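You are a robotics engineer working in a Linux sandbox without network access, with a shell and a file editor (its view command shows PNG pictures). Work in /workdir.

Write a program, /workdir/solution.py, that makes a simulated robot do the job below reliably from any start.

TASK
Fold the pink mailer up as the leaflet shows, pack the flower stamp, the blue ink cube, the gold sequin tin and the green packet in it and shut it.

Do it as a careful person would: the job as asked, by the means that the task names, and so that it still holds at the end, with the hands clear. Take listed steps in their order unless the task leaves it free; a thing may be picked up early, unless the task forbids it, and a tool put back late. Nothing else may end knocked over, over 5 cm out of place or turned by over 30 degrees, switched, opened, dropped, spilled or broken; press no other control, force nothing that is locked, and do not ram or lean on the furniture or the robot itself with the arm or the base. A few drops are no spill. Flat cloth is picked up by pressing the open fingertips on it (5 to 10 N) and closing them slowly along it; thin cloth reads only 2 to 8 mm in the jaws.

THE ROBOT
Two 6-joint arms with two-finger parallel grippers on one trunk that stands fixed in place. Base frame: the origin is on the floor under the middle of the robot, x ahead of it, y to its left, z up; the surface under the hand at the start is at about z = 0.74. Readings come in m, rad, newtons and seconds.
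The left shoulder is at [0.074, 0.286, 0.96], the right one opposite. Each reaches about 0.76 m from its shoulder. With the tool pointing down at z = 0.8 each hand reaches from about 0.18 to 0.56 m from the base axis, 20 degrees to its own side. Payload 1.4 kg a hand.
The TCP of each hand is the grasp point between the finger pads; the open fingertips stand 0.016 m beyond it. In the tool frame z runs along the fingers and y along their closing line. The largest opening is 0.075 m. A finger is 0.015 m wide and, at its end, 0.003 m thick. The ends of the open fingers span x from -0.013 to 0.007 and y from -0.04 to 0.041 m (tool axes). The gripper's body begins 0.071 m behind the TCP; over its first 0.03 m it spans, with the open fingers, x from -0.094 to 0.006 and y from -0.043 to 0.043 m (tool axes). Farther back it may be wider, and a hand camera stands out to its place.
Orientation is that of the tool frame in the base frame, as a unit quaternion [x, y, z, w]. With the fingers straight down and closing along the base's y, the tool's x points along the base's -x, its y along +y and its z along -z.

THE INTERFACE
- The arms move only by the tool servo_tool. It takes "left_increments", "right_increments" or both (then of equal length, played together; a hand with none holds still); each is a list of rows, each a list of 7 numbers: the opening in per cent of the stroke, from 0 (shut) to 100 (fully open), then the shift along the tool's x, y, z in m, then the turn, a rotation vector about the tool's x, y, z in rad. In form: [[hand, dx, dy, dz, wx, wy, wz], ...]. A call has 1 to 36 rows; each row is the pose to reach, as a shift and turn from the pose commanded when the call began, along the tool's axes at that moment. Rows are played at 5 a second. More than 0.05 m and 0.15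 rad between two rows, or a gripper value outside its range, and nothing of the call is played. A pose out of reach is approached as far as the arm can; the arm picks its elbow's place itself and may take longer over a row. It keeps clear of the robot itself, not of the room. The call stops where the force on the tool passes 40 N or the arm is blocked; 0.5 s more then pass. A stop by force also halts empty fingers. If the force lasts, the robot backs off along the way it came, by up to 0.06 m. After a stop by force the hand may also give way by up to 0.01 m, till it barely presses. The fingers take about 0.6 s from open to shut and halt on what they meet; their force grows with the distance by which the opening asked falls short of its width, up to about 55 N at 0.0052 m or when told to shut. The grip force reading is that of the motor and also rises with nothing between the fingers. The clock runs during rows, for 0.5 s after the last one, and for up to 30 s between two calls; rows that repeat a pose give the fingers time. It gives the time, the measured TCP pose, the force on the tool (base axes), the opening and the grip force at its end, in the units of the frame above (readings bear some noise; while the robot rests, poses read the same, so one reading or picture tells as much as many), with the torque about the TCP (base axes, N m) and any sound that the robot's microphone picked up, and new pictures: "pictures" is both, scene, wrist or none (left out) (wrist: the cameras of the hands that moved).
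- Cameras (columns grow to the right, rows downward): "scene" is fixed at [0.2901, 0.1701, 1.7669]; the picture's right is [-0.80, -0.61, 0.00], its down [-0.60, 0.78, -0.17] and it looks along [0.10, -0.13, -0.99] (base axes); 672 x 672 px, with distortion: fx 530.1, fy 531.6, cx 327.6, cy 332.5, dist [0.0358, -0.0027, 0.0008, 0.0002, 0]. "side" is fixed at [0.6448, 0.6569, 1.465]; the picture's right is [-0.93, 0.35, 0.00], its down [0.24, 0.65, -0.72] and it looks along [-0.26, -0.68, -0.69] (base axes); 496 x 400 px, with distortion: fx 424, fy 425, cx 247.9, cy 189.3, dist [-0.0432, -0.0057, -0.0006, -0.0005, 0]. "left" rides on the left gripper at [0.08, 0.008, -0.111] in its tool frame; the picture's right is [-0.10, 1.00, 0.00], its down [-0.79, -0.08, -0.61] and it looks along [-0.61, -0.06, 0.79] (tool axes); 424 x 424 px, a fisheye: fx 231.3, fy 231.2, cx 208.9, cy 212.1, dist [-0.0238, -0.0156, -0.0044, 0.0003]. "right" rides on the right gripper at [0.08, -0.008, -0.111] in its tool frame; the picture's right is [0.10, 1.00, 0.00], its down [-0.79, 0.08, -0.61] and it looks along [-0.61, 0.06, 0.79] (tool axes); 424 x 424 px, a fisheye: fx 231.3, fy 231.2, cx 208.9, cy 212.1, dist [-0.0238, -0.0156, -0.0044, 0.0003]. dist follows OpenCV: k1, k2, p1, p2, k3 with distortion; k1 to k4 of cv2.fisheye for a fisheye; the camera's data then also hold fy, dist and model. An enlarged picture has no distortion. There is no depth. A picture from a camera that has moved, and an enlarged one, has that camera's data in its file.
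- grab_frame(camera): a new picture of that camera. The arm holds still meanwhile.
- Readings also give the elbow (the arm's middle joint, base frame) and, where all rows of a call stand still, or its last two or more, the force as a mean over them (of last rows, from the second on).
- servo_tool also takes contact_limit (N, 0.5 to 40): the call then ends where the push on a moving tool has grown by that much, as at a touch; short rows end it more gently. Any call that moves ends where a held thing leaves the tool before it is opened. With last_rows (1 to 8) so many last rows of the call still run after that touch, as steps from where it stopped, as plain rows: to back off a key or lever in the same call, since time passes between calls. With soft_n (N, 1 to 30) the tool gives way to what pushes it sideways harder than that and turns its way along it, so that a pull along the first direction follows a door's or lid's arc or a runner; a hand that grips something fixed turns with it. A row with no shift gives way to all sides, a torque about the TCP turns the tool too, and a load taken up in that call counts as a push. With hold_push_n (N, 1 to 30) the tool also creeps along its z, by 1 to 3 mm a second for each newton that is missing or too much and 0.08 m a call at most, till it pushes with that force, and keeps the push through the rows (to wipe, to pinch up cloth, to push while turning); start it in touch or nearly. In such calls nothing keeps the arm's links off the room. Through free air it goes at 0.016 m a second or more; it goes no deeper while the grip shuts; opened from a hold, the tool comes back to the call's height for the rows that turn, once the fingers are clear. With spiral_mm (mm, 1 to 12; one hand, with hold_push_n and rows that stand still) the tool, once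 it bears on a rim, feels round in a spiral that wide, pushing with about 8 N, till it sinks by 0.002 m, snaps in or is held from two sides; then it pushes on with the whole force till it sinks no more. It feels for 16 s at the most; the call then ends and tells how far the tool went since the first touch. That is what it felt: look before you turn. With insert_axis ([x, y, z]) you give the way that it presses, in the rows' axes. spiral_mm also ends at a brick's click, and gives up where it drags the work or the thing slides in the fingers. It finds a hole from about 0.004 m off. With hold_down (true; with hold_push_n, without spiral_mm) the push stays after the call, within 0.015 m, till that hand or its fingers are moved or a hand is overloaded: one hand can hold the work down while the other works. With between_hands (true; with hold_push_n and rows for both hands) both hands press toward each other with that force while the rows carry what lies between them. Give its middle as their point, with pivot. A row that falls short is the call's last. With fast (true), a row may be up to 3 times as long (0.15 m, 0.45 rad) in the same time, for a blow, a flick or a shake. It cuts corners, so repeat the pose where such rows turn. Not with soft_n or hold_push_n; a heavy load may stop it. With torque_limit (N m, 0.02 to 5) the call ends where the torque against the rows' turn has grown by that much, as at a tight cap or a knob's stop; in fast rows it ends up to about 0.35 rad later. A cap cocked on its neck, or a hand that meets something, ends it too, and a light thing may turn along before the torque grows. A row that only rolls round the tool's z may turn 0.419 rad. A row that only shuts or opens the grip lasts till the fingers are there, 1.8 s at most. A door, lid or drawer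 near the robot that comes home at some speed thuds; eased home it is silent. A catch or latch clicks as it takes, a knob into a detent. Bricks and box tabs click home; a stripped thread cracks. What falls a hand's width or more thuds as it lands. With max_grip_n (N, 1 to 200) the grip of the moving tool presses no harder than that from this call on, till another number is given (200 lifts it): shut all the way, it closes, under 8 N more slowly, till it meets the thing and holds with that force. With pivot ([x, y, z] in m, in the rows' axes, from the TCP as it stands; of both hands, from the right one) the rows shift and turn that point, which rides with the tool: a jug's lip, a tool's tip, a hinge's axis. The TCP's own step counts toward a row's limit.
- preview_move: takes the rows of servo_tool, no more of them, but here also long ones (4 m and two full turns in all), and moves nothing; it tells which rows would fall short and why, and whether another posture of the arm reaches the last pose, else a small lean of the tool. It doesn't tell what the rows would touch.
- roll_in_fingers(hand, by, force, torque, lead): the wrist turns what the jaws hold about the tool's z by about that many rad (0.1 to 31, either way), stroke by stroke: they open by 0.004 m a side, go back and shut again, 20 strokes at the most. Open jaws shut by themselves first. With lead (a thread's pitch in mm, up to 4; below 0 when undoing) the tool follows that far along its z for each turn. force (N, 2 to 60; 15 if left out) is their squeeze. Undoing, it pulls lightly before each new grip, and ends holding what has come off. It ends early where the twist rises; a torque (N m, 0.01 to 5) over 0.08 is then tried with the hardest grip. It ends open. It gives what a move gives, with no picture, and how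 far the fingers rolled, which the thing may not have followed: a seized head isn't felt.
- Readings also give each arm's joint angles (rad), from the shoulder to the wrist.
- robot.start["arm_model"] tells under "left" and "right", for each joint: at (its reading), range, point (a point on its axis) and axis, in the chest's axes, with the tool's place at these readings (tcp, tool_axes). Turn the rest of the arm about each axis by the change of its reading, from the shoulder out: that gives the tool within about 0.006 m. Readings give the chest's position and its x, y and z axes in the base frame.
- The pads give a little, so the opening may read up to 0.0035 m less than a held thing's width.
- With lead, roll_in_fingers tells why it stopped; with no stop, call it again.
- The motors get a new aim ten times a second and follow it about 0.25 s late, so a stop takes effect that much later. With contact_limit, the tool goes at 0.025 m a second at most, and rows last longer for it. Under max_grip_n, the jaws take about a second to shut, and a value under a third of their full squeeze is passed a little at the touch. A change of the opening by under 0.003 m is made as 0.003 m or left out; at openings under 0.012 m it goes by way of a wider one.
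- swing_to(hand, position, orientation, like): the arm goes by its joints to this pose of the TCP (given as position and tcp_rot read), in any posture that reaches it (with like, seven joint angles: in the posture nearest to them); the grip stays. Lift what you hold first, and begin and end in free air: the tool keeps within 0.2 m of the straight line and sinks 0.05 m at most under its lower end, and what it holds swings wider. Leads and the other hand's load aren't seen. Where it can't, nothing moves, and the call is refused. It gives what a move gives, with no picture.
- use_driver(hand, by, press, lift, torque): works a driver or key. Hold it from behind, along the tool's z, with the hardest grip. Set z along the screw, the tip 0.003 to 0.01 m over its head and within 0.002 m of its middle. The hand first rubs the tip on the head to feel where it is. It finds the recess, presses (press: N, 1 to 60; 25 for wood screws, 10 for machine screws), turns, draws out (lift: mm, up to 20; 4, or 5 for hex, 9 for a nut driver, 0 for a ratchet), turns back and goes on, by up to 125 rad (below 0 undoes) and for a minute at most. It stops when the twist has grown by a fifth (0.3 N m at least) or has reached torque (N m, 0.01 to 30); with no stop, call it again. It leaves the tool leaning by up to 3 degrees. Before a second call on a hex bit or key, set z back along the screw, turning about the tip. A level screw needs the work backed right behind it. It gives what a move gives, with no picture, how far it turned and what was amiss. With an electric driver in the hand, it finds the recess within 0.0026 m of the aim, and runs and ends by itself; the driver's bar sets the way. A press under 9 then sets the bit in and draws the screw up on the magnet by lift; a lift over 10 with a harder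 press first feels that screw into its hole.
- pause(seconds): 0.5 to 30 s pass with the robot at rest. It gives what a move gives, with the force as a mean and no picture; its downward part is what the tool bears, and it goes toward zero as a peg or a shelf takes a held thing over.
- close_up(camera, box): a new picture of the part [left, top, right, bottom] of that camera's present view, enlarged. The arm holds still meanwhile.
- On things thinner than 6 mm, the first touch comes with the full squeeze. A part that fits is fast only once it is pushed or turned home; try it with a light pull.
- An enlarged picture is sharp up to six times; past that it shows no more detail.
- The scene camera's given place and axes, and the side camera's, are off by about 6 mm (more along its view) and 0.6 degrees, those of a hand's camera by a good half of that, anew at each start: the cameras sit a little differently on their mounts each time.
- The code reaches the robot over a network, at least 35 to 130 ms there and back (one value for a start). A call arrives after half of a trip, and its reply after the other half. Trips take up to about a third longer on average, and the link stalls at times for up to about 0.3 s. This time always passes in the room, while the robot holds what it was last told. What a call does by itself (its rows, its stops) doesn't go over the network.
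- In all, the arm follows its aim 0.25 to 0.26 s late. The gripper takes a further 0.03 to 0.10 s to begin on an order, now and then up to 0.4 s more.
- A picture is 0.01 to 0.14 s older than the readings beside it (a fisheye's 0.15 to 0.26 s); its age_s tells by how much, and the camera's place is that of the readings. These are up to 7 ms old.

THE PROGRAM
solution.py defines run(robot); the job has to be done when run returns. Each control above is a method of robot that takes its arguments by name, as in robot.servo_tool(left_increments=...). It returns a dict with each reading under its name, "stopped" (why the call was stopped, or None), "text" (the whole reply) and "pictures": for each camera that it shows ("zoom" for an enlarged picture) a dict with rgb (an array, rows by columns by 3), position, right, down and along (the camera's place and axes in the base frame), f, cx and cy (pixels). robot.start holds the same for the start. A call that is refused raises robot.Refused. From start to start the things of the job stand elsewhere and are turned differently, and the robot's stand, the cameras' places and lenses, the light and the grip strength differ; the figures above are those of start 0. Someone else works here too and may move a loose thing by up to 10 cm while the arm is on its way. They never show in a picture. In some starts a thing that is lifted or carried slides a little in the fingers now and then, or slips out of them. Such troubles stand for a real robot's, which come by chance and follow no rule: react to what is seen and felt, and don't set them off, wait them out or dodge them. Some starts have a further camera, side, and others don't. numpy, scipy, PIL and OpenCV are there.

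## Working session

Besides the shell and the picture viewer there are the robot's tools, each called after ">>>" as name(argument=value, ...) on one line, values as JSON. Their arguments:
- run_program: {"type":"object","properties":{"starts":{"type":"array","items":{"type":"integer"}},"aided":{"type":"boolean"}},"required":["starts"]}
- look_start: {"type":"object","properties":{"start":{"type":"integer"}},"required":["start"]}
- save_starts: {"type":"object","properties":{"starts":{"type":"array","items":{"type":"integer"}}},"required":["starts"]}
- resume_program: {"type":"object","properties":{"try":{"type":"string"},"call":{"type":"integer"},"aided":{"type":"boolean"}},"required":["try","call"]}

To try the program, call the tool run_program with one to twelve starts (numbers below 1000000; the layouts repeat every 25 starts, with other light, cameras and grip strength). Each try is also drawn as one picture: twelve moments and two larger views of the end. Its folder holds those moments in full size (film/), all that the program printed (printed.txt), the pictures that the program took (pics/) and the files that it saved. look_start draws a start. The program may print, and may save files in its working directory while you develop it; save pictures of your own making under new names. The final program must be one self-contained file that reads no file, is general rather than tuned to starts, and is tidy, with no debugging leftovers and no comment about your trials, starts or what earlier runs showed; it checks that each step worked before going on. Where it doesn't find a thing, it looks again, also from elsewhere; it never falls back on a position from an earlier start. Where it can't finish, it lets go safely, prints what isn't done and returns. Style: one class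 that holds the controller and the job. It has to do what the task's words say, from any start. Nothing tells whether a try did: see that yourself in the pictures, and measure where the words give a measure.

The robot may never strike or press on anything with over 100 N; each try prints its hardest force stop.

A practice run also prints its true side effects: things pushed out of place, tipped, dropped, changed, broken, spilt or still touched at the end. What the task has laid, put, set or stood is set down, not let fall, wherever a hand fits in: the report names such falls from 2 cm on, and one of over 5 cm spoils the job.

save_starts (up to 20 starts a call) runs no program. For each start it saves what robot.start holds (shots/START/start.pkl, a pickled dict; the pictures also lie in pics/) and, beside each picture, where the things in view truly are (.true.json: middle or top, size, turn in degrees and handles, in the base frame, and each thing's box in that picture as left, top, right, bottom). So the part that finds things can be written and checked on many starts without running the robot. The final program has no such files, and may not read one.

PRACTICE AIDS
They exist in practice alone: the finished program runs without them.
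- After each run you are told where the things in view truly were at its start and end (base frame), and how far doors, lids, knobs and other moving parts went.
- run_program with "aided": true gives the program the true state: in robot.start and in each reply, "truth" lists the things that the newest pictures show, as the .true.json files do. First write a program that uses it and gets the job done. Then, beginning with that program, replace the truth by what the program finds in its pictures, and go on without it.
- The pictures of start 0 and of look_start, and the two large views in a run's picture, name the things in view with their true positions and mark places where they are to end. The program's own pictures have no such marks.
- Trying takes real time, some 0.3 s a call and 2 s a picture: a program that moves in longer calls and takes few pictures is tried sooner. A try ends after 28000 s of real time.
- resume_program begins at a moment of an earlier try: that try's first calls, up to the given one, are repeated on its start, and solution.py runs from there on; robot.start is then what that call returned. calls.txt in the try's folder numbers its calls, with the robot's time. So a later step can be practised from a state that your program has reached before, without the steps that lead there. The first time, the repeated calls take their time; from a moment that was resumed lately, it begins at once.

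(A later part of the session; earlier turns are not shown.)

```bash
cd /workdir; cat src/c_vision.py
```

```text
    # -------------------------------------------------------------- seeing

    def box_pose(self, state=None):
        box = (self.state if state is None else state)[BOX_STATE:]
        return box[:3].copy(), rotation([box[3], box[4], 0]) @ rotation(box[5] * Z)

    def box_place(self):
        """The mailer's x, y and heading."""
        box = self.state[BOX_STATE:]
        return vec(box[0], box[1], wrapped(np.degrees(box[5])))

    def angle(self, name):
        return np.degrees(self.state[HINGE_STATE[name]])

    def panel_poses(self, state):
        origin, axes = self.box_pose(state)
        angles = {name: np.degrees(state[i]) for name, i in HINGE_STATE.items()}
        poses = {name: panel_pose(name, **angles) for name in PANELS}
        return {name: (axes @ turn, axes @ shift + origin) for name, (turn, shift) in poses.items()}

    def assume(self, index, value, spread):
        self.covariance[index, :] = self.covariance[:, index] = 0
        self.state[index], self.covariance[index, index] = value, spread ** 2

    def assume_place(self, place, spread=15.0):
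        self.assume(BOX_STATE, place[0], spread)
        self.assume(BOX_STATE + 1, place[1], spread)
        self.assume(BOX_STATE + 5, np.radians(place[2]), spread / 150)

    def assume_angles(self, angles, spread=4.0):
        for name, angle in angles.items():
            self.assume(HINGE_STATE[name], np.radians(angle), np.radians(spread))

    def picture(self, camera, box=None):
        """A new picture, with its pinkness and with what the arm read at the time."""
        if box is None:
            shot = self.call("grab_frame", camera=camera)["pictures"][camera]
        else:
            shot = self.call("close_up", camera=camera, box=[int(edge) for edge in box])["pictures"]["zoom"]
        colour = cv2.GaussianBlur(shot["rgb"].astype(np.float32), (0, 0), 0.7)
        light = colour.sum(2)
        picture = dict(shot, camera=camera, colour=colour, light=light,
                       pink=(light - 3 * colour[..., 1]) / (light + 40),
                       told=(1000 * np.asarray(shot["position"]), np.c_[shot["right"], shot["down"], shot["along"]]))
        if camera in HANDS:
            joints, (tcp, turn) = self.read_joints(camera), self.read_pose(camera)
            place, axes = picture["told"]
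            picture.update(joints=joints, torques=weight_torques(self.chains[camera], joints),
                           mount=((place - tcp) @ turn, turn.T @ axes))
        return picture

    def camera_pose(self, picture, state):
        camera = picture["camera"]
        if camera not in HANDS:
            place, axes = picture["told"]
            return place + state[SCENE_STATE:SCENE_STATE + 3], rotation(state[SCENE_STATE + 3:SCENE_STATE + 6]) @ axes
        tcp, turn = self.tool_pose(camera, picture["joints"], state, picture["torques"])
        place, axes = picture["mount"]
        arm = state[ARM_STATE[camera]:]
        return tcp + turn @ (place + arm[15:18]), turn @ rotation(arm[18:21]) @ axes

    def view(self, picture, state=None, play=np.zeros(6)):
        place, axes = self.camera_pose(picture, self.state if state is None else state)
        return dict(picture, place=place + play[:3], axes=rotation(play[3:]) @ axes)

    def fit_fingers(self, hand):
        """Finds how a hand's camera sits from the outline of its own fingertips."""
        picture = self.picture(hand, (120, 140, 300, 320))
        points, along, finger = finger_edges(self.gap(hand))
        light = cv2.GaussianBlur(picture["light"], (0, 0), 0.7)
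        mount = slice(ARM_STATE[hand] + 15, ARM_STATE[hand] + 21)
        state, prior = self.state.copy(), np.linalg.inv(self.covariance)

        def seated(error):
            return dict(picture, place=picture["mount"][0] + error[:3], axes=rotation(error[3:]) @ picture["mount"][1])

        for reach in (30, 30, 20, 12, 8, 5, 4, 4):
            pixels, normals = image_normals(seated(state[mount]), points, along)
            normals *= -finger[:, None]
            offsets = np.arange(-reach - 2, reach + 2.01, 0.25)
            profile = sample(light, pixels[:, None] + offsets[:, None] * normals[:, None])
            rise = np.nan_to_num(profile[:, 8:] - profile[:, :-8])
            jacobian = np.zeros((len(points), STATE_SIZE))
            jacobian[:, mount] = np.transpose([((project(seated(state[mount] + nudge), points) - pixels) * normals).sum(1)
                                               for nudge in 1e-5 * np.eye(6)]) / 1e-5
            step, information = robust_step(jacobian, offsets[4:-4][rise.argmax(1)], 0.5 * (rise.max(1) > 25),
                                            max(0.7, reach / 4), prior, state - self.state)
            state += step
        self.state, self.covariance = state, np.linalg.inv(information)

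    def edge_terms(self, picture, state, first, poses, reach):
        """The misses of the mailer's outline in a picture and how they change with the state."""
        view = self.view(picture, state, state[first:first + 6])
        rim, pixels, normals, names = silhouette_edges(view, poses)
        if len(rim) < 3:
            return np.zeros((0, len(state))), np.zeros(0)
        misses, seen = pink_edges(view, pixels, normals, reach)
        rim, pixels, normals, names = rim[seen], pixels[seen], normals[seen], names[seen]
        slope = np.transpose([((project(view, rim + 0.1 * axis) - pixels) * normals).sum(1) for axis in (X, Y, Z)]) / 0.1
        by_camera = -np.c_[slope, np.cross(rim - view["place"], slope)]
        jacobian = np.zeros((len(rim), len(state)))
        jacobian[:, first:first + 6] = by_camera
        place, axes = self.camera_pose(picture, state)
        own = ARM_STATE.get(picture["camera"], SCENE_STATE)
        for i in range(own, own + (21 if picture["camera"] in HANDS else 6)):
            nudged = state.copy()
            nudged[i] += 1e-5
            new_place, new_axes = self.camera_pose(picture, nudged)
            twist = new_axes @ np.linalg.inv(axes)
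            jacobian[:, i] = by_camera @ np.r_[new_place - place, twist[2, 1], twist[0, 2], twist[1, 0]] / 1e-5
        jacobian[:, BOX_STATE:BOX_STATE + 6] = np.c_[slope, np.cross(rim - self.box_pose(state)[0], slope)]
        for hinge, i in HINGE_STATE.items():
            moves = np.isin(names, [name for name in PANELS if hangs_on(name, hinge)])
            turn, shift = poses[hinge]
            levers = rim[moves] - turn @ PANELS[hinge].hinge - shift
            jacobian[moves, i] = np.cross(levers, slope[moves]) @ turn @ PANELS[hinge].axis
        return jacobian, misses[seen]

    def fit(self, pictures, reaches):
        """Fits arms, cameras and mailer to its outline; gives the new estimate and the share of edges that agree."""
        start = np.r_[self.state, np.zeros(6 * len(pictures))]
        play = np.concatenate([np.repeat((0.6, 0.002) if picture["camera"] in HANDS else (0.2, 0.0003), 3)
                               for picture in pictures])
        prior = np.diag(np.r_[np.zeros(STATE_SIZE), play ** -2])
        prior[:STATE_SIZE, :STATE_SIZE] = np.linalg.inv(self.covariance)
        state = start.copy()
        for reach in reaches:
            poses = self.panel_poses(state)
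            jacobian, misses = map(np.concatenate, zip(*(
                self.edge_terms(picture, state, STATE_SIZE + 6 * k, poses, reach) for k, picture in enumerate(pictures))))
            step, information = robust_step(jacobian, misses, 0.3, max(0.6, reach / 4), prior, state - start)
            state += step
        covariance = np.linalg.inv(information)[:STATE_SIZE, :STATE_SIZE]
        return state[:STATE_SIZE], covariance, (abs(misses) < 1.2).sum() / (len(misses) + 20)

    def agreement(self, views, state):
        """How much pink, less how much table, the mailer would cover in the views."""
        poses = self.panel_poses(state)
        return sum(float(view["evidence"][silhouette(view, poses) > 0].sum()) for view in views)

    def evidence(self, picture):
        pink = picture["pink"]
        return dict(self.view(picture), evidence=np.clip(pink / 0.04 - 1, 0, 1) - np.clip(-pink / 0.03 - 0.3, 0, 1))

    def search_hinge(self, pictures, name, low, high):
        views, trial = [self.evidence(picture) for picture in pictures], self.state.copy()
        scores = {}
        for angle in sweep(low, high, 4):
            trial[HINGE_STATE[name]] = np.radians(angle)
            scores[angle] = self.agreement(views, trial) - 0.3 * abs(angle - self.angle(name))
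        self.assume_angles({name: max(scores, key=scores.get)})

    def search_box(self, picture, headings):
        """Finds the mailer, in its present shape, anywhere on the table in a scene picture."""
        view, pitch = self.evidence(picture), 4.0
        xs, ys = np.arange(-200, 1100, pitch), np.arange(-700, 900, pitch)
        evidence = from_above(view, view["evidence"], xs, ys, TABLE)
        around, trial, best = np.arange(-320, 321, pitch), self.state.copy(), (0.0, None)
        x, y = trial[BOX_STATE:BOX_STATE + 2]
        for heading in headings:
            trial[BOX_STATE + 5] = np.radians(heading)
            mask = silhouette(view, self.panel_poses(trial)).astype(np.float32)
            shape = from_above(view, mask, x + around, y + around, TABLE)
            scores = cv2.matchTemplate(evidence, shape, cv2.TM_CCORR)
            i, j = np.unravel_index(scores.argmax(), scores.shape)
            if scores[i, j] > max(best[0], 0.25 * shape.sum()):
                best = scores[i, j], (xs[i] - around[0], ys[j] - around[0], heading)
        if best[1] is None:
            raise RuntimeError("the mailer is not seen")
        return vec(*best[1])

    def follow_box(self, scene, spread):
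        """Loosens the mailer's place by spread, or takes a new one if it has been moved."""
        place = self.box_place()
        found = self.search_box(scene, place[2] + sweep(-28, 28, 4))
        if np.linalg.norm((found - place) * (1, 1, 2)) > 15:
            self.assume_place(found)
        else:
            for i, more in ((BOX_STATE, spread), (BOX_STATE + 1, spread), (BOX_STATE + 5, spread / 150)):
                self.covariance[i, i] += more ** 2

    def look(self, **loose):
        """Measures the mailer's place and its hinges; loose ones are sought between two angles."""
        pictures = [self.picture(camera) for camera in ("scene",) + HANDS]
        self.follow_box(pictures[0], 8.0)
        self.assume_angles({name: self.angle(name) for name in HINGES if abs(self.angle(name)) > 3}, 3.0)
        for reaches in ((20, 14, 10, 6), (8, 6, 4, 3, 3)):
            for name, (low, high) in loose.items():
                self.search_hinge(pictures, name, low, high)
            state, covariance, share = self.fit(pictures, reaches)
            self.state[BOX_STATE:] = state[BOX_STATE:]
        if share < 0.5:
            raise RuntimeError("the mailer does not look as expected")
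        self.state, self.covariance = state, covariance

    def map_room(self, picture):
        """For each spot of the table, the distance to the nearest thing other than the blank."""
        view = self.view(picture)
        red, green = picture["colour"][..., 0], picture["colour"][..., 1]
        warmth = (red - green) / (red + green + 25)
        blank = silhouette(view, self.panel_poses(self.state))
        margin, ring = (cv2.dilate(blank, np.ones((size, size), np.uint8)) for size in (9, 41))
        table = np.percentile(warmth[ring > margin], 25)
        taken = ((warmth > table + 0.06) & (margin == 0)).astype(np.uint8)
        for hand in HANDS:
            tcp, _, points, _ = forward(self.chains[hand], self.read_joints(hand))
            for a, b, radius in zip(points[1:5], [*points[2:5], tcp], (70, 60, 70, 115)):
                ends = np.round(project(view, [a, b])).astype(int).tolist()
                cv2.line(taken, *ends, 0, int(2 * radius * view["f"] / np.linalg.norm(a - view["place"])))
        taken = from_above(view, taken, np.arange(0, 1000, 4.0), np.arange(-500, 700, 4.0), TABLE)
        taken = cv2.morphologyEx(taken, cv2.MORPH_OPEN, np.ones((4, 4), np.uint8))
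        self.room = 4 * cv2.distanceTransform(1 - taken, cv2.DIST_L2, 5) - 4 * cv2.distanceTransform(taken, cv2.DIST_L2, 5)

    def clearance(self, place, points):
        origin, axes = table_pose(*place)
        x, y, _ = (points @ axes.T + origin).T
        return sample(self.room, np.c_[(y + 500) / 4, x / 4][None], 0.0).min()
```

```bash
cd /workdir; cat src/d_fold.py
```

```text
    # ------------------------------------------------------- common actions

    def rest(self, *hands):
        """Takes hands to the mailer's sides, from where their cameras see it."""
        x, y, _ = self.box_place()
        pose = table_pose(np.clip(x, 380, 430), np.clip(y, 60, 200), 5)
        for hand in hands:
            self.use(hand, TIP)
        self.travel({hand: [self.in_base(hand, at((-10, 200, 130), Rz(-90) @ Ry(-30), FULL_GAP, NONE), pose)]
                     for hand in hands}, step=40, swing=8, grip=200)
        for hand in hands:
            self.regain_command(hand)

    def release(self, hand, back=50.0):
        """Opens a hand a little and draws it back along its fingers."""
        gap = min(FULL_GAP, max(self.gap(hand) + 6, 32.0))
        self.travel({hand: [at(push=NONE), at(gap=gap)]}, dwell=2, grip=200)
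        self.withdraw(hand, back)

    def withdraw(self, hand, back):
        tip, turn = self.aim(hand)
        self.travel({hand: [at(push=NONE), at(tip - back * turn[:, 2])]})

    def let_go(self):
        for hand in HANDS:
            for action in (self.release, self.rise, self.rest):
                try:
                    action(hand)
                except RuntimeError as trouble:
                    print(f"While letting go: {trouble}.")

    def rise(self, hand, height=115.0):
        tip = self.aim(hand)[0]
        self.travel({hand: [at(push=NONE), at(tip + Z * max(0.0, TABLE + height - tip[2]))]})

    def pinch(self, hand, way, grip, least, most):
        """Shuts a hand at the end of a way and checks what it holds."""
        self.go(hand, *way, at(gap=0), dwell=4, grip=grip)
        self.check_grip(hand, least, most)

    def check_grip(self, hand, least=0.8, most=6.0):
        if not least < self.gap(hand) < most:
            raise RuntimeError(f"the {hand} hand does not hold the card")

    def bear_on(self, hand, place, turn, gap, force):
        """Stands a hand's fingertips on the mailer and leans on it."""
        self.use(hand, HEEL)
        self.go(hand, at(place + 30 * Z, turn, gap), at(place + 8 * Z))
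        push = 0.35 * force
        self.go(hand, at(place), at(push=-push * Z), step=5)
        for _ in range(4):
            lacking = force - self.borne(hand)
            if lacking < 0.17 * force:
                return
            push += min(8.0, 0.55 * lacking)
            self.go(hand, at(push=-push * Z))

    def slide(self, hands, place, drag=0.0):
        """Moves the mailer along the table with hands that hold it or bear on it."""
        start, (origin, axes) = self.box_place(), self.box_pose()
        change = np.r_[place[:2] - start[:2], wrapped(place[2] - start[2])]
        ways = {}
        for hand in hands:
            tip, turn = self.aim(hand)
            poses = [table_pose(*(start + t * change)) for t in sweep(0, 1, 0.125)[1:]]
            way = [(shift + spin @ axes.T @ (tip - origin), spin @ axes.T @ turn) for shift, spin in poses]
            course = way[-1][0] - tip
            push = self.pushes[hand] + drag * course / (np.linalg.norm(course) + 2)
            ways[hand] = [at(*pose, push=push) for pose in way]
        self.travel(ways, step=12, swing=3, dwell=2)
        self.assume_place(place)

    def best_place(self, wanted, options, footprint, start=None):
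        """The option nearest the wanted place where a footprint, also on its way from start, is clear."""
        def cost(place):
            way = [place] if start is None else [start + t * (place - start) for t in (0.4, 0.7, 1.0)]
            room = min(self.clearance(stop, footprint) for stop in way)
            return np.linalg.norm((place - wanted) * (1.5, 1, 2)) + 12 * max(0.0, 15 - room)

        return min(map(np.array, itertools.product(*options)), key=cost)

    # --------------------------------------------------------- first steps

    def survey(self):
        """Finds the blank, learns how arms and cameras truly sit, and chooses where to work."""
        self.travel({"left": [at((300, 400, 980), DOWN, FULL_GAP)], "right": [at((280, -330, 980), DOWN, FULL_GAP)]},
                    step=45, swing=8)
        for hand in HANDS:
            self.regain_command(hand)
        self.state, self.covariance = first_estimate()
        scene = self.picture("scene")
        self.assume_place(vec(400, 100, 0))
        self.assume_place(self.search_box(scene, sweep(-180, 176, 4)), 30)
        self.state, self.covariance, _ = self.fit([scene], (10, 6, 4, 3, 3))
        self.map_room(scene)
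        x, y, _ = self.box_place()
        middle = vec(np.clip(x + 30, 370, 450), np.clip(y, 60, 160), TABLE + 110)
        for number, (lean, pitch, roll) in enumerate([(10, 10, 0), (10, 35, 60), (30, 20, -60), (-10, 30, 0)]):
            ways = {}
            for hand, mirror in MIRROR.items():
                tip = middle + mirror @ (170 * Y)
                facing = Rz(bearing(tip - self.chains[hand].points[0]))
                ways[hand] = [at(tip, facing @ mirror @ Rx(-lean) @ Ry(-pitch) @ Rz(-roll) @ mirror @ DOWN)]
            self.travel(ways, step=40, swing=8, dwell=1)
            if number == 0:
                for hand in HANDS:
                    self.fit_fingers(hand)
            pictures = [self.picture(camera) for camera in ("scene",) + HANDS]
            self.follow_box(pictures[0], 1.0)
            self.state, self.covariance, share = self.fit(pictures, (30, 30, 20, 14, 10, 6, 4, 3, 3))
            if share < 0.5:
                raise RuntimeError("the blank does not look as expected")
        self.choose_places()

    def choose_places(self):
        """Places to lay the blank, to fold its walls and to pack it, clear of the other things."""
        def rims(*names):
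            return np.vstack([PANELS[name].rim for name in PANELS if name.endswith(names)])

        def patch(xs, ys):
            return np.array([(x, y, 0) for x in sweep(*xs, 15) for y in sweep(*ys, 15)])

        sides = rims("back_ear", "inner")
        folding = np.vstack([sides, patch((-30, 20), (-262, 262)), patch((60, 185), (-140, 140))])
        fold = self.best_place(vec(410, 120, 7), (sweep(400, 410, 5), sweep(110, 190, 10), (7.0, 10.0)), folding)
        flat = np.vstack([sides, rims("tuck", "wing"), patch((150, 260), (140, 200))])
        self.places = {
            "fold": fold,
            "flat": self.best_place(vec(365, fold[1], 8), (sweep(325, 375, 10), sweep(110, 190, 10), sweep(4, 20, 4)),
                                    flat, self.box_place()),
            "pack": self.best_place(vec(405, 60, 8), ([405.0], sweep(60, 120, 10), [8.0]), patch((-65, 65), (-105, 105)))}

    def lay_out(self):
        """Slides the flat blank to its place under two fingertips."""
        place = self.places["flat"]
        for _ in range(4):
            now = self.box_place()
            if np.linalg.norm((now - place) * (1.5, 1, 3)) < 24:
                return
            spot = min((vec(0, 150, 3), vec(90, 125, 3), vec(190, 105, 3)),
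                       key=lambda spot: abs((now[0] + place[0]) / 2 + spot[0] - 440))
            turns = {}
            for hand in HANDS:
                self.use(hand, TIP)
                ends = [self.in_base(hand, at(spot), table_pose(*end))[0] for end in (now, place)]
                far = max(np.linalg.norm((end - self.chains[hand].points[0])[:2]) for end in ends)
                facing = Rz(bearing(sum(ends) / 2 - self.chains[hand].points[0]) - (now[2] + place[2]) / 2)
                turns[hand] = Rx(-8) @ MIRROR[hand] @ facing @ MIRROR[hand] @ Ry(-np.interp(far, (400, 650), (0, 44)))
            self.together({hand: [at(spot + 60 * Z, turns[hand], 0)] for hand in HANDS}, step=40, swing=8, dwell=1)
            self.look()
            if np.linalg.norm(self.box_place() - now) > 12:
                continue
            self.together({hand: [at(spot + 9 * Z)] for hand in HANDS})
            self.together({hand: [at(spot), at(push=-3 * Z)] for hand in HANDS}, step=5, dwell=1)
            self.slide(HANDS, place, 3.5)
            self.together({hand: [at(push=NONE), at(spot + 90 * Z, gap=FULL_GAP)] for hand in HANDS}, dwell=1)
            self.look()
        raise RuntimeError("the blank does not stay under the fingers")

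    # ---------------------------------------------------- front and back wall

    def raise_wing(self, force):
        """Pushes the left wing up by its edge, to have a handle on the flat blank."""
        hinge, length, gap = WING_HINGE + 192 * X, 53.1, 41.0
        edge, place = hinge + length * Y, vec(150, 50, 3)
        facing = bearing(self.local("right", self.chains["right"].points[0]) - place) + 180
        self.use("right", HEEL)
        self.bear_on("right", place, self.posture("right", (place, place + 40 * Z), (
            Rz(facing) @ Ry(-pitch) for pitch in sweep(8, 48, 4))), FULL_GAP, 24)
        self.use("left", pad_corner(Rx(-9) @ Ry(-12), Y, gap))
        turn = self.posture("left", (edge, hinge + 60 * Z), (Rx(-9) @ Ry(-pitch) for pitch in sweep(12, 40, 4)))
        self.go("left", at(edge + vec(0, 25, 45), turn, gap), dwell=1)
        self.look()
        self.go("left", at(edge + vec(0, 5, 8)))
        self.go("left", at(edge + vec(0, 4, -2.5)), step=5, dwell=1)
        bearing_down = self.pushes["right"][2] * Z
        self.together({"left": [at(edge + vec(0, 4 - 4 * t, -2.5), push=-t * (force * Y + 6 * Z)) for t in (0.25, 0.5, 0.75, 1)],
                       "right": [at(push=bearing_down - 0.4 * t * force * Y) for t in (0.25, 0.5, 0.75, 1)]}, dwell=1)
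        self.go("left", *(at(arc(hinge, Y, a, length, 1.5) + 3 * Z, push=-arc(NONE, Y, a, force) - max(0, 6 - 0.6 * a) * Z)
                          for a in sweep(5, 60, 5)), step=4)
        clear = arc(hinge, Y, 45, length + 12)
        self.together({"left": [at(clear, push=NONE), at(clear + vec(5, 40, 0))], "right": [at(push=bearing_down)]},
                      step=15, dwell=1)
        self.look(left_wing=(0, 48))

    def wing_grip(self, back=0.0, lid=0.0, wing=None, lift=0.0, push=None, gap=None, away=0.0):
        """The waypoint that holds the left wing; lift tips the blank up about its front wall."""
        high = np.interp(lift, (32, 70), (0, 1))
        wing = np.interp(back, (10, 90), (40, 2)) - 18 * high if wing is None else wing
        turn, shift = panel_pose("left_wing", back=back, lid=lid, left_wing=wing)
        tip = FRONT_HINGE + Ry(-lift) @ (turn @ (WING_HINGE + vec(204, 43, 0)) + shift - FRONT_HINGE)
        turn = Ry(-lift) @ turn @ Rx(-90) @ Ry(np.interp(back, (5, 90), (-12, 52)) + 35 * high)
        return at(tip + away * turn[:, 2], turn, gap, push)

    def take_flat_wing(self):
        for force in (9, 11, 13):
            if self.angle("left_wing") < 13:
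                self.raise_wing(force)
        if self.angle("left_wing") < 13:
            raise RuntimeError("the wing does not come up")
        turn = self.wing_grip()[1]
        self.use("left", pad_corner(turn, Y, 28))
        self.go("left", at((196, 160, 40), turn, 28), at((196, 152, 5)))
        self.go("left", at((196, 120, 5)), step=10)
        self.use("left", PAD)
        self.go("left", self.wing_grip(gap=9), step=8)
        self.pinch("left", [], 14, 0.8, 6)
        self.assume_angles({"left_wing": 38})

    def crease_front(self):
        """Tips the blank up over its front wall, which then stands off the table."""
        self.rise("right", 60)
        self.bear_on("right", vec(-95, 15, 3), Rx(-25) @ Rz(-90), 37, 24)
        self.go("left", *(self.wing_grip(min(5, a / 6), lift=a) for a in sweep(6, 70, 7)), step=20)
        self.go("left", *(self.wing_grip(5, lift=a) for a in (60, 50, 40, 32)), step=30)
        self.rise("right", 55)
        self.use("right", HEEL)
        self.together({"left": [self.wing_grip(5, lift=a) for a in (20, 10, 0)],
                       "right": [at((-85, 30, 75)), at((-50, 60, 90)), at((-5, 75, 90), Rz(-90) @ Ry(-42), 40)]}, step=20, dwell=1)
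        self.check_grip("left")
        self.look(front=(0, 48))
        if self.angle("front") < 18:
            raise RuntimeError("the front wall does not stay off the table")

    def raise_back(self):
        """Bends the back wall half up and takes the blank to the folding place."""
        self.bear_on("right", vec(-5, 42, 3), Rz(-90) @ Ry(-42), 8, 24)
        self.go("left", *(self.wing_grip(b, push=Ry(-b) @ Z * b / 70) for b in sweep(10, 90, 10)), step=20)
        self.go("left", *(self.wing_grip(b, push=NONE) for b in sweep(80, 48, 11)), step=20)
        self.assume_angles({"back": 47, "left_wing": 26})
        self.check_grip("left")
        self.go("right", at(push=-2 * Z))
        self.slide(HANDS, self.places["fold"])
        self.rise("right", 60)

    def back_by_grip(self):
        """The back wall's angle, told by where the left hand holds the lid while it leans back."""
        x, _, z = self.local("left", self.spot("left")[0]) - BACK_HINGE
        wall, lid, span = 63.2, 79.3, np.hypot(x, z)
        return bearing((x, z)) + np.degrees(np.arccos(min(1.0, (wall ** 2 + span ** 2 - lid ** 2) / (2 * wall * span))))

    def fold_back(self):
        """Folds the back wall far over by the left wing, so that it springs back to upright."""
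        if self.angle("back") < 20:
            self.take_flat_wing()
            if self.angle("front") < 18:
                self.crease_front()
            self.raise_back()
        else:
            angles = [self.angle(name) for name in ("back", "lid", "left_wing")]
            self.use("left", PAD)
            self.go("left", self.wing_grip(*angles, gap=45, away=70), self.wing_grip(*angles))
            self.pinch("left", [], 14, 0.8, 6)
        self.use("right", HEEL)
        self.go("right", at((0, 205, 70), Rz(-90) @ Ry(-30), FULL_GAP), dwell=1)
        self.look(back=(30, 90))
        self.bear_on("right", vec(0, 212, 3), Rz(-90) @ Ry(-30), FULL_GAP, 27)
        self.go("left", *(self.wing_grip(b, push=Ry(-b) @ Z * b / 70) for b in sweep(self.angle("back"), 130, 10)), step=20)
        self.go("left", self.wing_grip(130), dwell=2, grip=45)
        self.go("left", *(self.wing_grip(*angles, push=-8 * Z) for angles in [(136, -12), (141, -26), (144, -38)]), step=8)
        for back in sweep(147, 175, 4):
            self.go("left", self.wing_grip(back, 100 - back, push=-10 * Z), dwell=1)
            if self.back_by_grip() > 156 or self.borne("left") > 30:
                break
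        self.wait(7)
        self.check_grip("left")
        way = [(135, -35, 2), (118, -8, -10), (100, 12, -20), (90, 22, -28), (90, 22, -28), (85, 10, -12), (82, 0, 0)]
        self.go("left", *(self.wing_grip(*angles, push=NONE) for angles in way), step=20)
        self.release("left")
        self.rise("right")
        self.rest(*HANDS)
        self.assume_angles({"back": 88, "lid": -19, "left_wing": 3, "left_back_ear": -32, "right_back_ear": -32}, 8)
        self.look(back=(60, 100), lid=(-36, 8))
        if self.angle("back") < 80:
            raise RuntimeError("the back wall does not stand")

    def fold_front(self):
        """Pushes the front wall far over, so that it springs back to upright."""
        hinge, turn, gap = FRONT_HINGE + 48 * Y, Rx(-33) @ Ry(-18) @ Rz(-90), 30.0

        def behind(angle, force):
            return at(arc(hinge, -X, angle, np.interp(angle, (20, 70), (56, 54)), 1.5) + 3 * Z,
                      push=Ry(angle) @ Z * force * np.interp(angle, (20, 60, 135), (0, 2, 3.5)))

        self.use("right", HEEL)
        self.together({"left": [at((-60, 150, 140), turn, gap)], "right": [at((10, 100, 110), Rz(-90) @ Ry(-42), 8)]})
        self.bear_on("right", vec(16, 42, 3), Rz(-90) @ Ry(-42), 8, 24)
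        self.use("left", pad_corner(turn, -X, gap))
        start = self.angle("front")
        under = arc(hinge, -X, start, 62.8, 1.5) + vec(3, 0, -12)
        self.go("left", at(under + vec(-22, 0, 30)), at(under - 16 * X))
        self.go("left", at(under), step=6)
        self.go("left", *(behind(a, 1) for a in sweep(start - 5, 142, 9)), step=10, dwell=1)
        for far in sweep(147, 171, 4):
            self.go("left", behind(far, 1), dwell=1)
            x, _, z = self.local("left", self.spot("left")[0]) - hinge
            if bearing((-x, z)) > 155 or self.borne("left") > 25:
                break
        self.wait(7)
        self.go("left", *(behind(a, 0) for a in sweep(far, 70, 14)), at(arc(hinge, -X, 60, 80, 14) + 10 * Z), step=15)
        self.rise("right")
        self.go("left", at((-60, 190, 130)))
        self.rest(*HANDS)
        self.assume_angles({"front": 88, "left_front_ear": -38, "right_front_ear": -38}, 8)
        self.look(front=(40, 100))
        if self.angle("front") < 80:
            raise RuntimeError("the front wall does not stand")

    # --------------------------------------------------- ears and side walls

    def hold_front(self, hand):
        """Takes the mailer by its front wall; gives the grip's place and turn."""
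        def on_wall(angle, y=55.0, z=32.0):
            return vec(-61.5 - z / np.tan(np.radians(angle)), y, z)

        wall, turn = self.angle("front"), Rz(-90) @ Ry(-35)
        self.use(hand, TIP)
        self.go(hand, at(on_wall(80, 80, 105), turn, 40), at(on_wall(wall - 4, 65, 70)), at(on_wall(wall)))
        self.pinch(hand, [at(gap=20), at(on_wall(90), gap=8)], 30, 0.8, 6)
        self.go(hand, at(push=-4 * Z), dwell=1)
        self.assume_angles({"front": 90})
        return on_wall(90), turn

    def hold_side(self, hand):
        """Takes the mailer by a finished side wall; gives the grip's place and turn."""
        place, turn = vec(-8, 94.8, 30), Ry(-24)
        self.use(hand, TIP)
        self.go(hand, at(place + 70 * Z, turn, 32), at(place))
        self.pinch(hand, [at(gap=14)], 30, 5, 13)
        self.go(hand, at(push=-4 * Z), dwell=1)
        return place, turn

    def fold_ear(self, hand, wall):
        """Pushes an ear in and far round with the shut fingers, so that it springs back to square."""
        name, is_back = f"left_{wall}_ear", wall == "back"
        end, stands, far = (1 if is_back else -1), self.angle(wall), (148 if is_back else 146)

        def behind(angle, force=0.0, offset=NONE):
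            leans = stands - is_back * np.interp(angle, (90, 150), (0, 12))
            turn, shift = panel_pose(name, **{wall: leans, name: angle})
            tip = turn @ vec(end * 91.5, 138.8, -4.5 if is_back else -2.5) + shift
            tool = (Rx(-np.interp(angle, (60, 100, 135), (50, 25, 8)))
                    @ Ry(-np.interp(angle, (0, 60, 100, 135), (15, 45, 45, 39))) if is_back else Rz(-90) @ Ry(-33))
            return at(np.maximum(tip, (-np.inf, -np.inf, 24)) + offset, tool, 0, force * turn[:, 2])

        way_in = [(18, 70, 75), (18, 40, 10), (14, 0, 0)] if is_back else [(-18, 30, 75), (-18, 10, 10), (-14, 0, 0)]
        self.use(hand, TIP)
        self.go(hand, *(behind(-45, 0, offset) for offset in way_in))
        self.go(hand, *(behind(a, 1) for a in sweep(-45, 90, 15)), *(behind(a, 1.3) for a in sweep(102, far, 12)), step=15, dwell=1)
        self.wait(5)
        self.go(hand, *(behind(a) for a in sweep(far, 70, 16)[1:]), behind(70, 0, (0, 15, 10)), behind(70, 0, (0, 25, 75)))
        self.assume_angles({f"{hand}_{wall}_ear": 88})

    def fold_ears(self, hand):
        holder, ears = OTHER[hand], {wall: f"{hand}_{wall}_ear" for wall in ("front", "back")}
        self.hold_front(holder)
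        self.look()
        for wall, ear in ears.items():
            if self.angle(ear) < 70:
                self.fold_ear(hand, wall)
        self.rest(hand)
        self.release(holder, 70)
        self.rest(holder)
        self.look(back=(56, 100), **{ear: (-48, 100) for ear in ears.values()})
        if min(map(self.angle, ears.values())) < 70:
            raise RuntimeError(f"the {hand} ears are not in")

    def right_back(self, hand):
        """Pushes the back wall upright again where the ears have pulled it back."""
        def behind(angle, out=0.0, force=0.0):
            return at(arc(BACK_HINGE + (78 + out) * Y, X, angle, np.interp(angle, (40, 90), (52, 38)), 3),
                      Rx(-62) @ Ry(-12), 0, -force * X)

        self.use(hand, HEEL)
        self.go(hand, behind(45, 100))
        self.go(hand, behind(45), step=15)
        self.go(hand, *(behind(a, force=2) for a in sweep(55, 96, 11)), step=10, dwell=1)
        self.go(hand, behind(65), behind(65, 100))
        self.assume_angles({"back": 85})

    def side_waypoint(self, y, z, lean, gap=0.0, pitch=24.0):
        """A waypoint at a side wall, for the pad of the finger nearer the mailer's middle."""
        turn = Rx(-lean) @ Ry(-pitch)
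        return at(vec(-8, y, z) + turn @ Y * gap / 2, turn, gap)

    def roll_side(self, hand, grip):
        """Tips the mailer to get a finger under a side flap, raises it and rolls its end inward."""
        def tipped(angle, force=0.0):
            return at(98.2 * Y + Rx(-angle) @ (grip[0] - 98.2 * Y), Rx(-angle) @ grip[1], push=-force * Z)

        def raising(angle):
            _, y, z = arc(SIDE_HINGE, Y, angle, 116 - angle / 45, angle / 22.5)
            return self.side_waypoint(y, z, 42, 0, np.interp(angle, (0, 60), (10, 24)))

        def rolling(angle):
            crest = vec(0, 98.2, 64.6) + Rx(min(90, 0.65 * angle)) @ Z * 6.8
            _, y, z = arc(crest, Y, 90 + angle, 44, np.interp(angle, (0, 90, 180), (4, 2.5, 1.5)))
            lean = np.interp(angle, (0, 70, 110, 160), (42, 20, 15, 0))
            outside = (np.interp(angle, (95, 130, 170), (114, 102, 99.7)) - y) / np.cos(np.radians(lean))
            return self.side_waypoint(y, z, lean, np.interp(angle, (10, 70), (0, 70)) if angle < 95 else outside)

        holder = OTHER[hand]
        self.use(hand, TIP)
        self.go(hand, *(self.side_waypoint(250, z, 42, 0, 10) for z in (90, 12)))
        self.go(holder, tipped(7), swing=3.5)
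        self.go(hand, self.side_waypoint(214, 9, 42, 0, 10), step=10)
        self.go(holder, tipped(0), tipped(0, 5), swing=2.3)
        self.go(hand, *map(raising, sweep(13, 90, 9)), step=12)
        self.go(hand, *map(rolling, sweep(15, 150, 8)), step=8)

    def squeeze_side(self, hand):
        """Shuts the fingers on a rolled side wall while they rub upward, which lifts its tabs over the base."""
        for _ in range(3):
            self.go(hand, self.side_waypoint(80.8, 22, 0, 30), step=8, dwell=1, grip=200)
            self.go(hand, *(self.side_waypoint(*pad, 0, gap) for pad, gap in
                            [((82.8, 27), 25), ((84.8, 32), 20), ((86.8, 36), 16), ((89.8, 39), 10), ((93.8, 40), 0)]),
                    dwell=3, grip=55)
            if self.gap(hand) < 12:
                break
            self.go(hand, self.side_waypoint(78.8, 40, 0, 32), dwell=1, grip=200)
        self.check_grip(hand, 5, 12)

    def lock_side(self, hand):
        """Draws a squeezed side wall down till its tabs click into the base."""
        clicks = self.clicks
        self.squeeze_side(hand)
        self.go(hand, self.side_waypoint(93.8, 37, 0), dwell=3, grip=14)
        for z in sweep(32, 5, 3):
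            if self.clicks >= clicks + 2 or self.borne(hand) > 30:
                break
            self.go(hand, self.side_waypoint(93.8, z, 0), dwell=1)
        self.go(hand, self.side_waypoint(78.8, z + 5, 0, 30), dwell=2, grip=200)
        self.go(hand, self.side_waypoint(79.8, 100, 0, 30))
        return self.clicks > clicks

    def level_top(self, hand):
        """Presses the inner edge of a side wall's top down level."""
        place = vec(-4, 92.5, 0)
        self.use(hand, HEEL)
        turn = self.posture(hand, (place + 55 * Z, place + 100 * Z), (Ry(-pitch) for pitch in sweep(4, 44, 4)))
        self.go(hand, at(place + 92 * Z, turn, 0), at(place + 76 * Z))
        for z in sweep(68, 50, 3):
            self.go(hand, at(place + z * Z), dwell=1)
            if self.borne(hand) > 21:
                break
        self.go(hand, at(place + 100 * Z))

    def fold_side(self, hand):
        holder = OTHER[hand]
        grip = self.hold_side(holder) if self.angle(f"{holder}_outer") > 80 else self.hold_front(holder)
        self.look(back=(56, 100))
        if self.angle("back") < 84 and self.angle(f"{holder}_outer") < 80:
            self.right_back(hand)
        self.roll_side(hand, grip)
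        locked = self.lock_side(hand)
        self.assume_angles({f"{hand}_{part}": 90 for part in ("outer", "top", "inner", "front_ear", "back_ear")}, 2)
        self.assume_angles({"front": 90, "back": 90}, 2)
        self.regain_command(hand)
        self.level_top(hand)
        self.rest(hand)
        self.release(holder, 70)
        self.rest(holder)
        self.look()
        if not locked:
            raise RuntimeError(f"the {hand} wall's tabs did not click")

    def bring_near(self):
        """Slides the box to where the right hand reaches all of it."""
        self.hold_side("right")
        self.go("right", at(push=NONE))
        self.slide(["right"], self.places["pack"])
        self.release("right", 70)
        self.rest(*HANDS)
        self.look(lid=(-40, 8))
```

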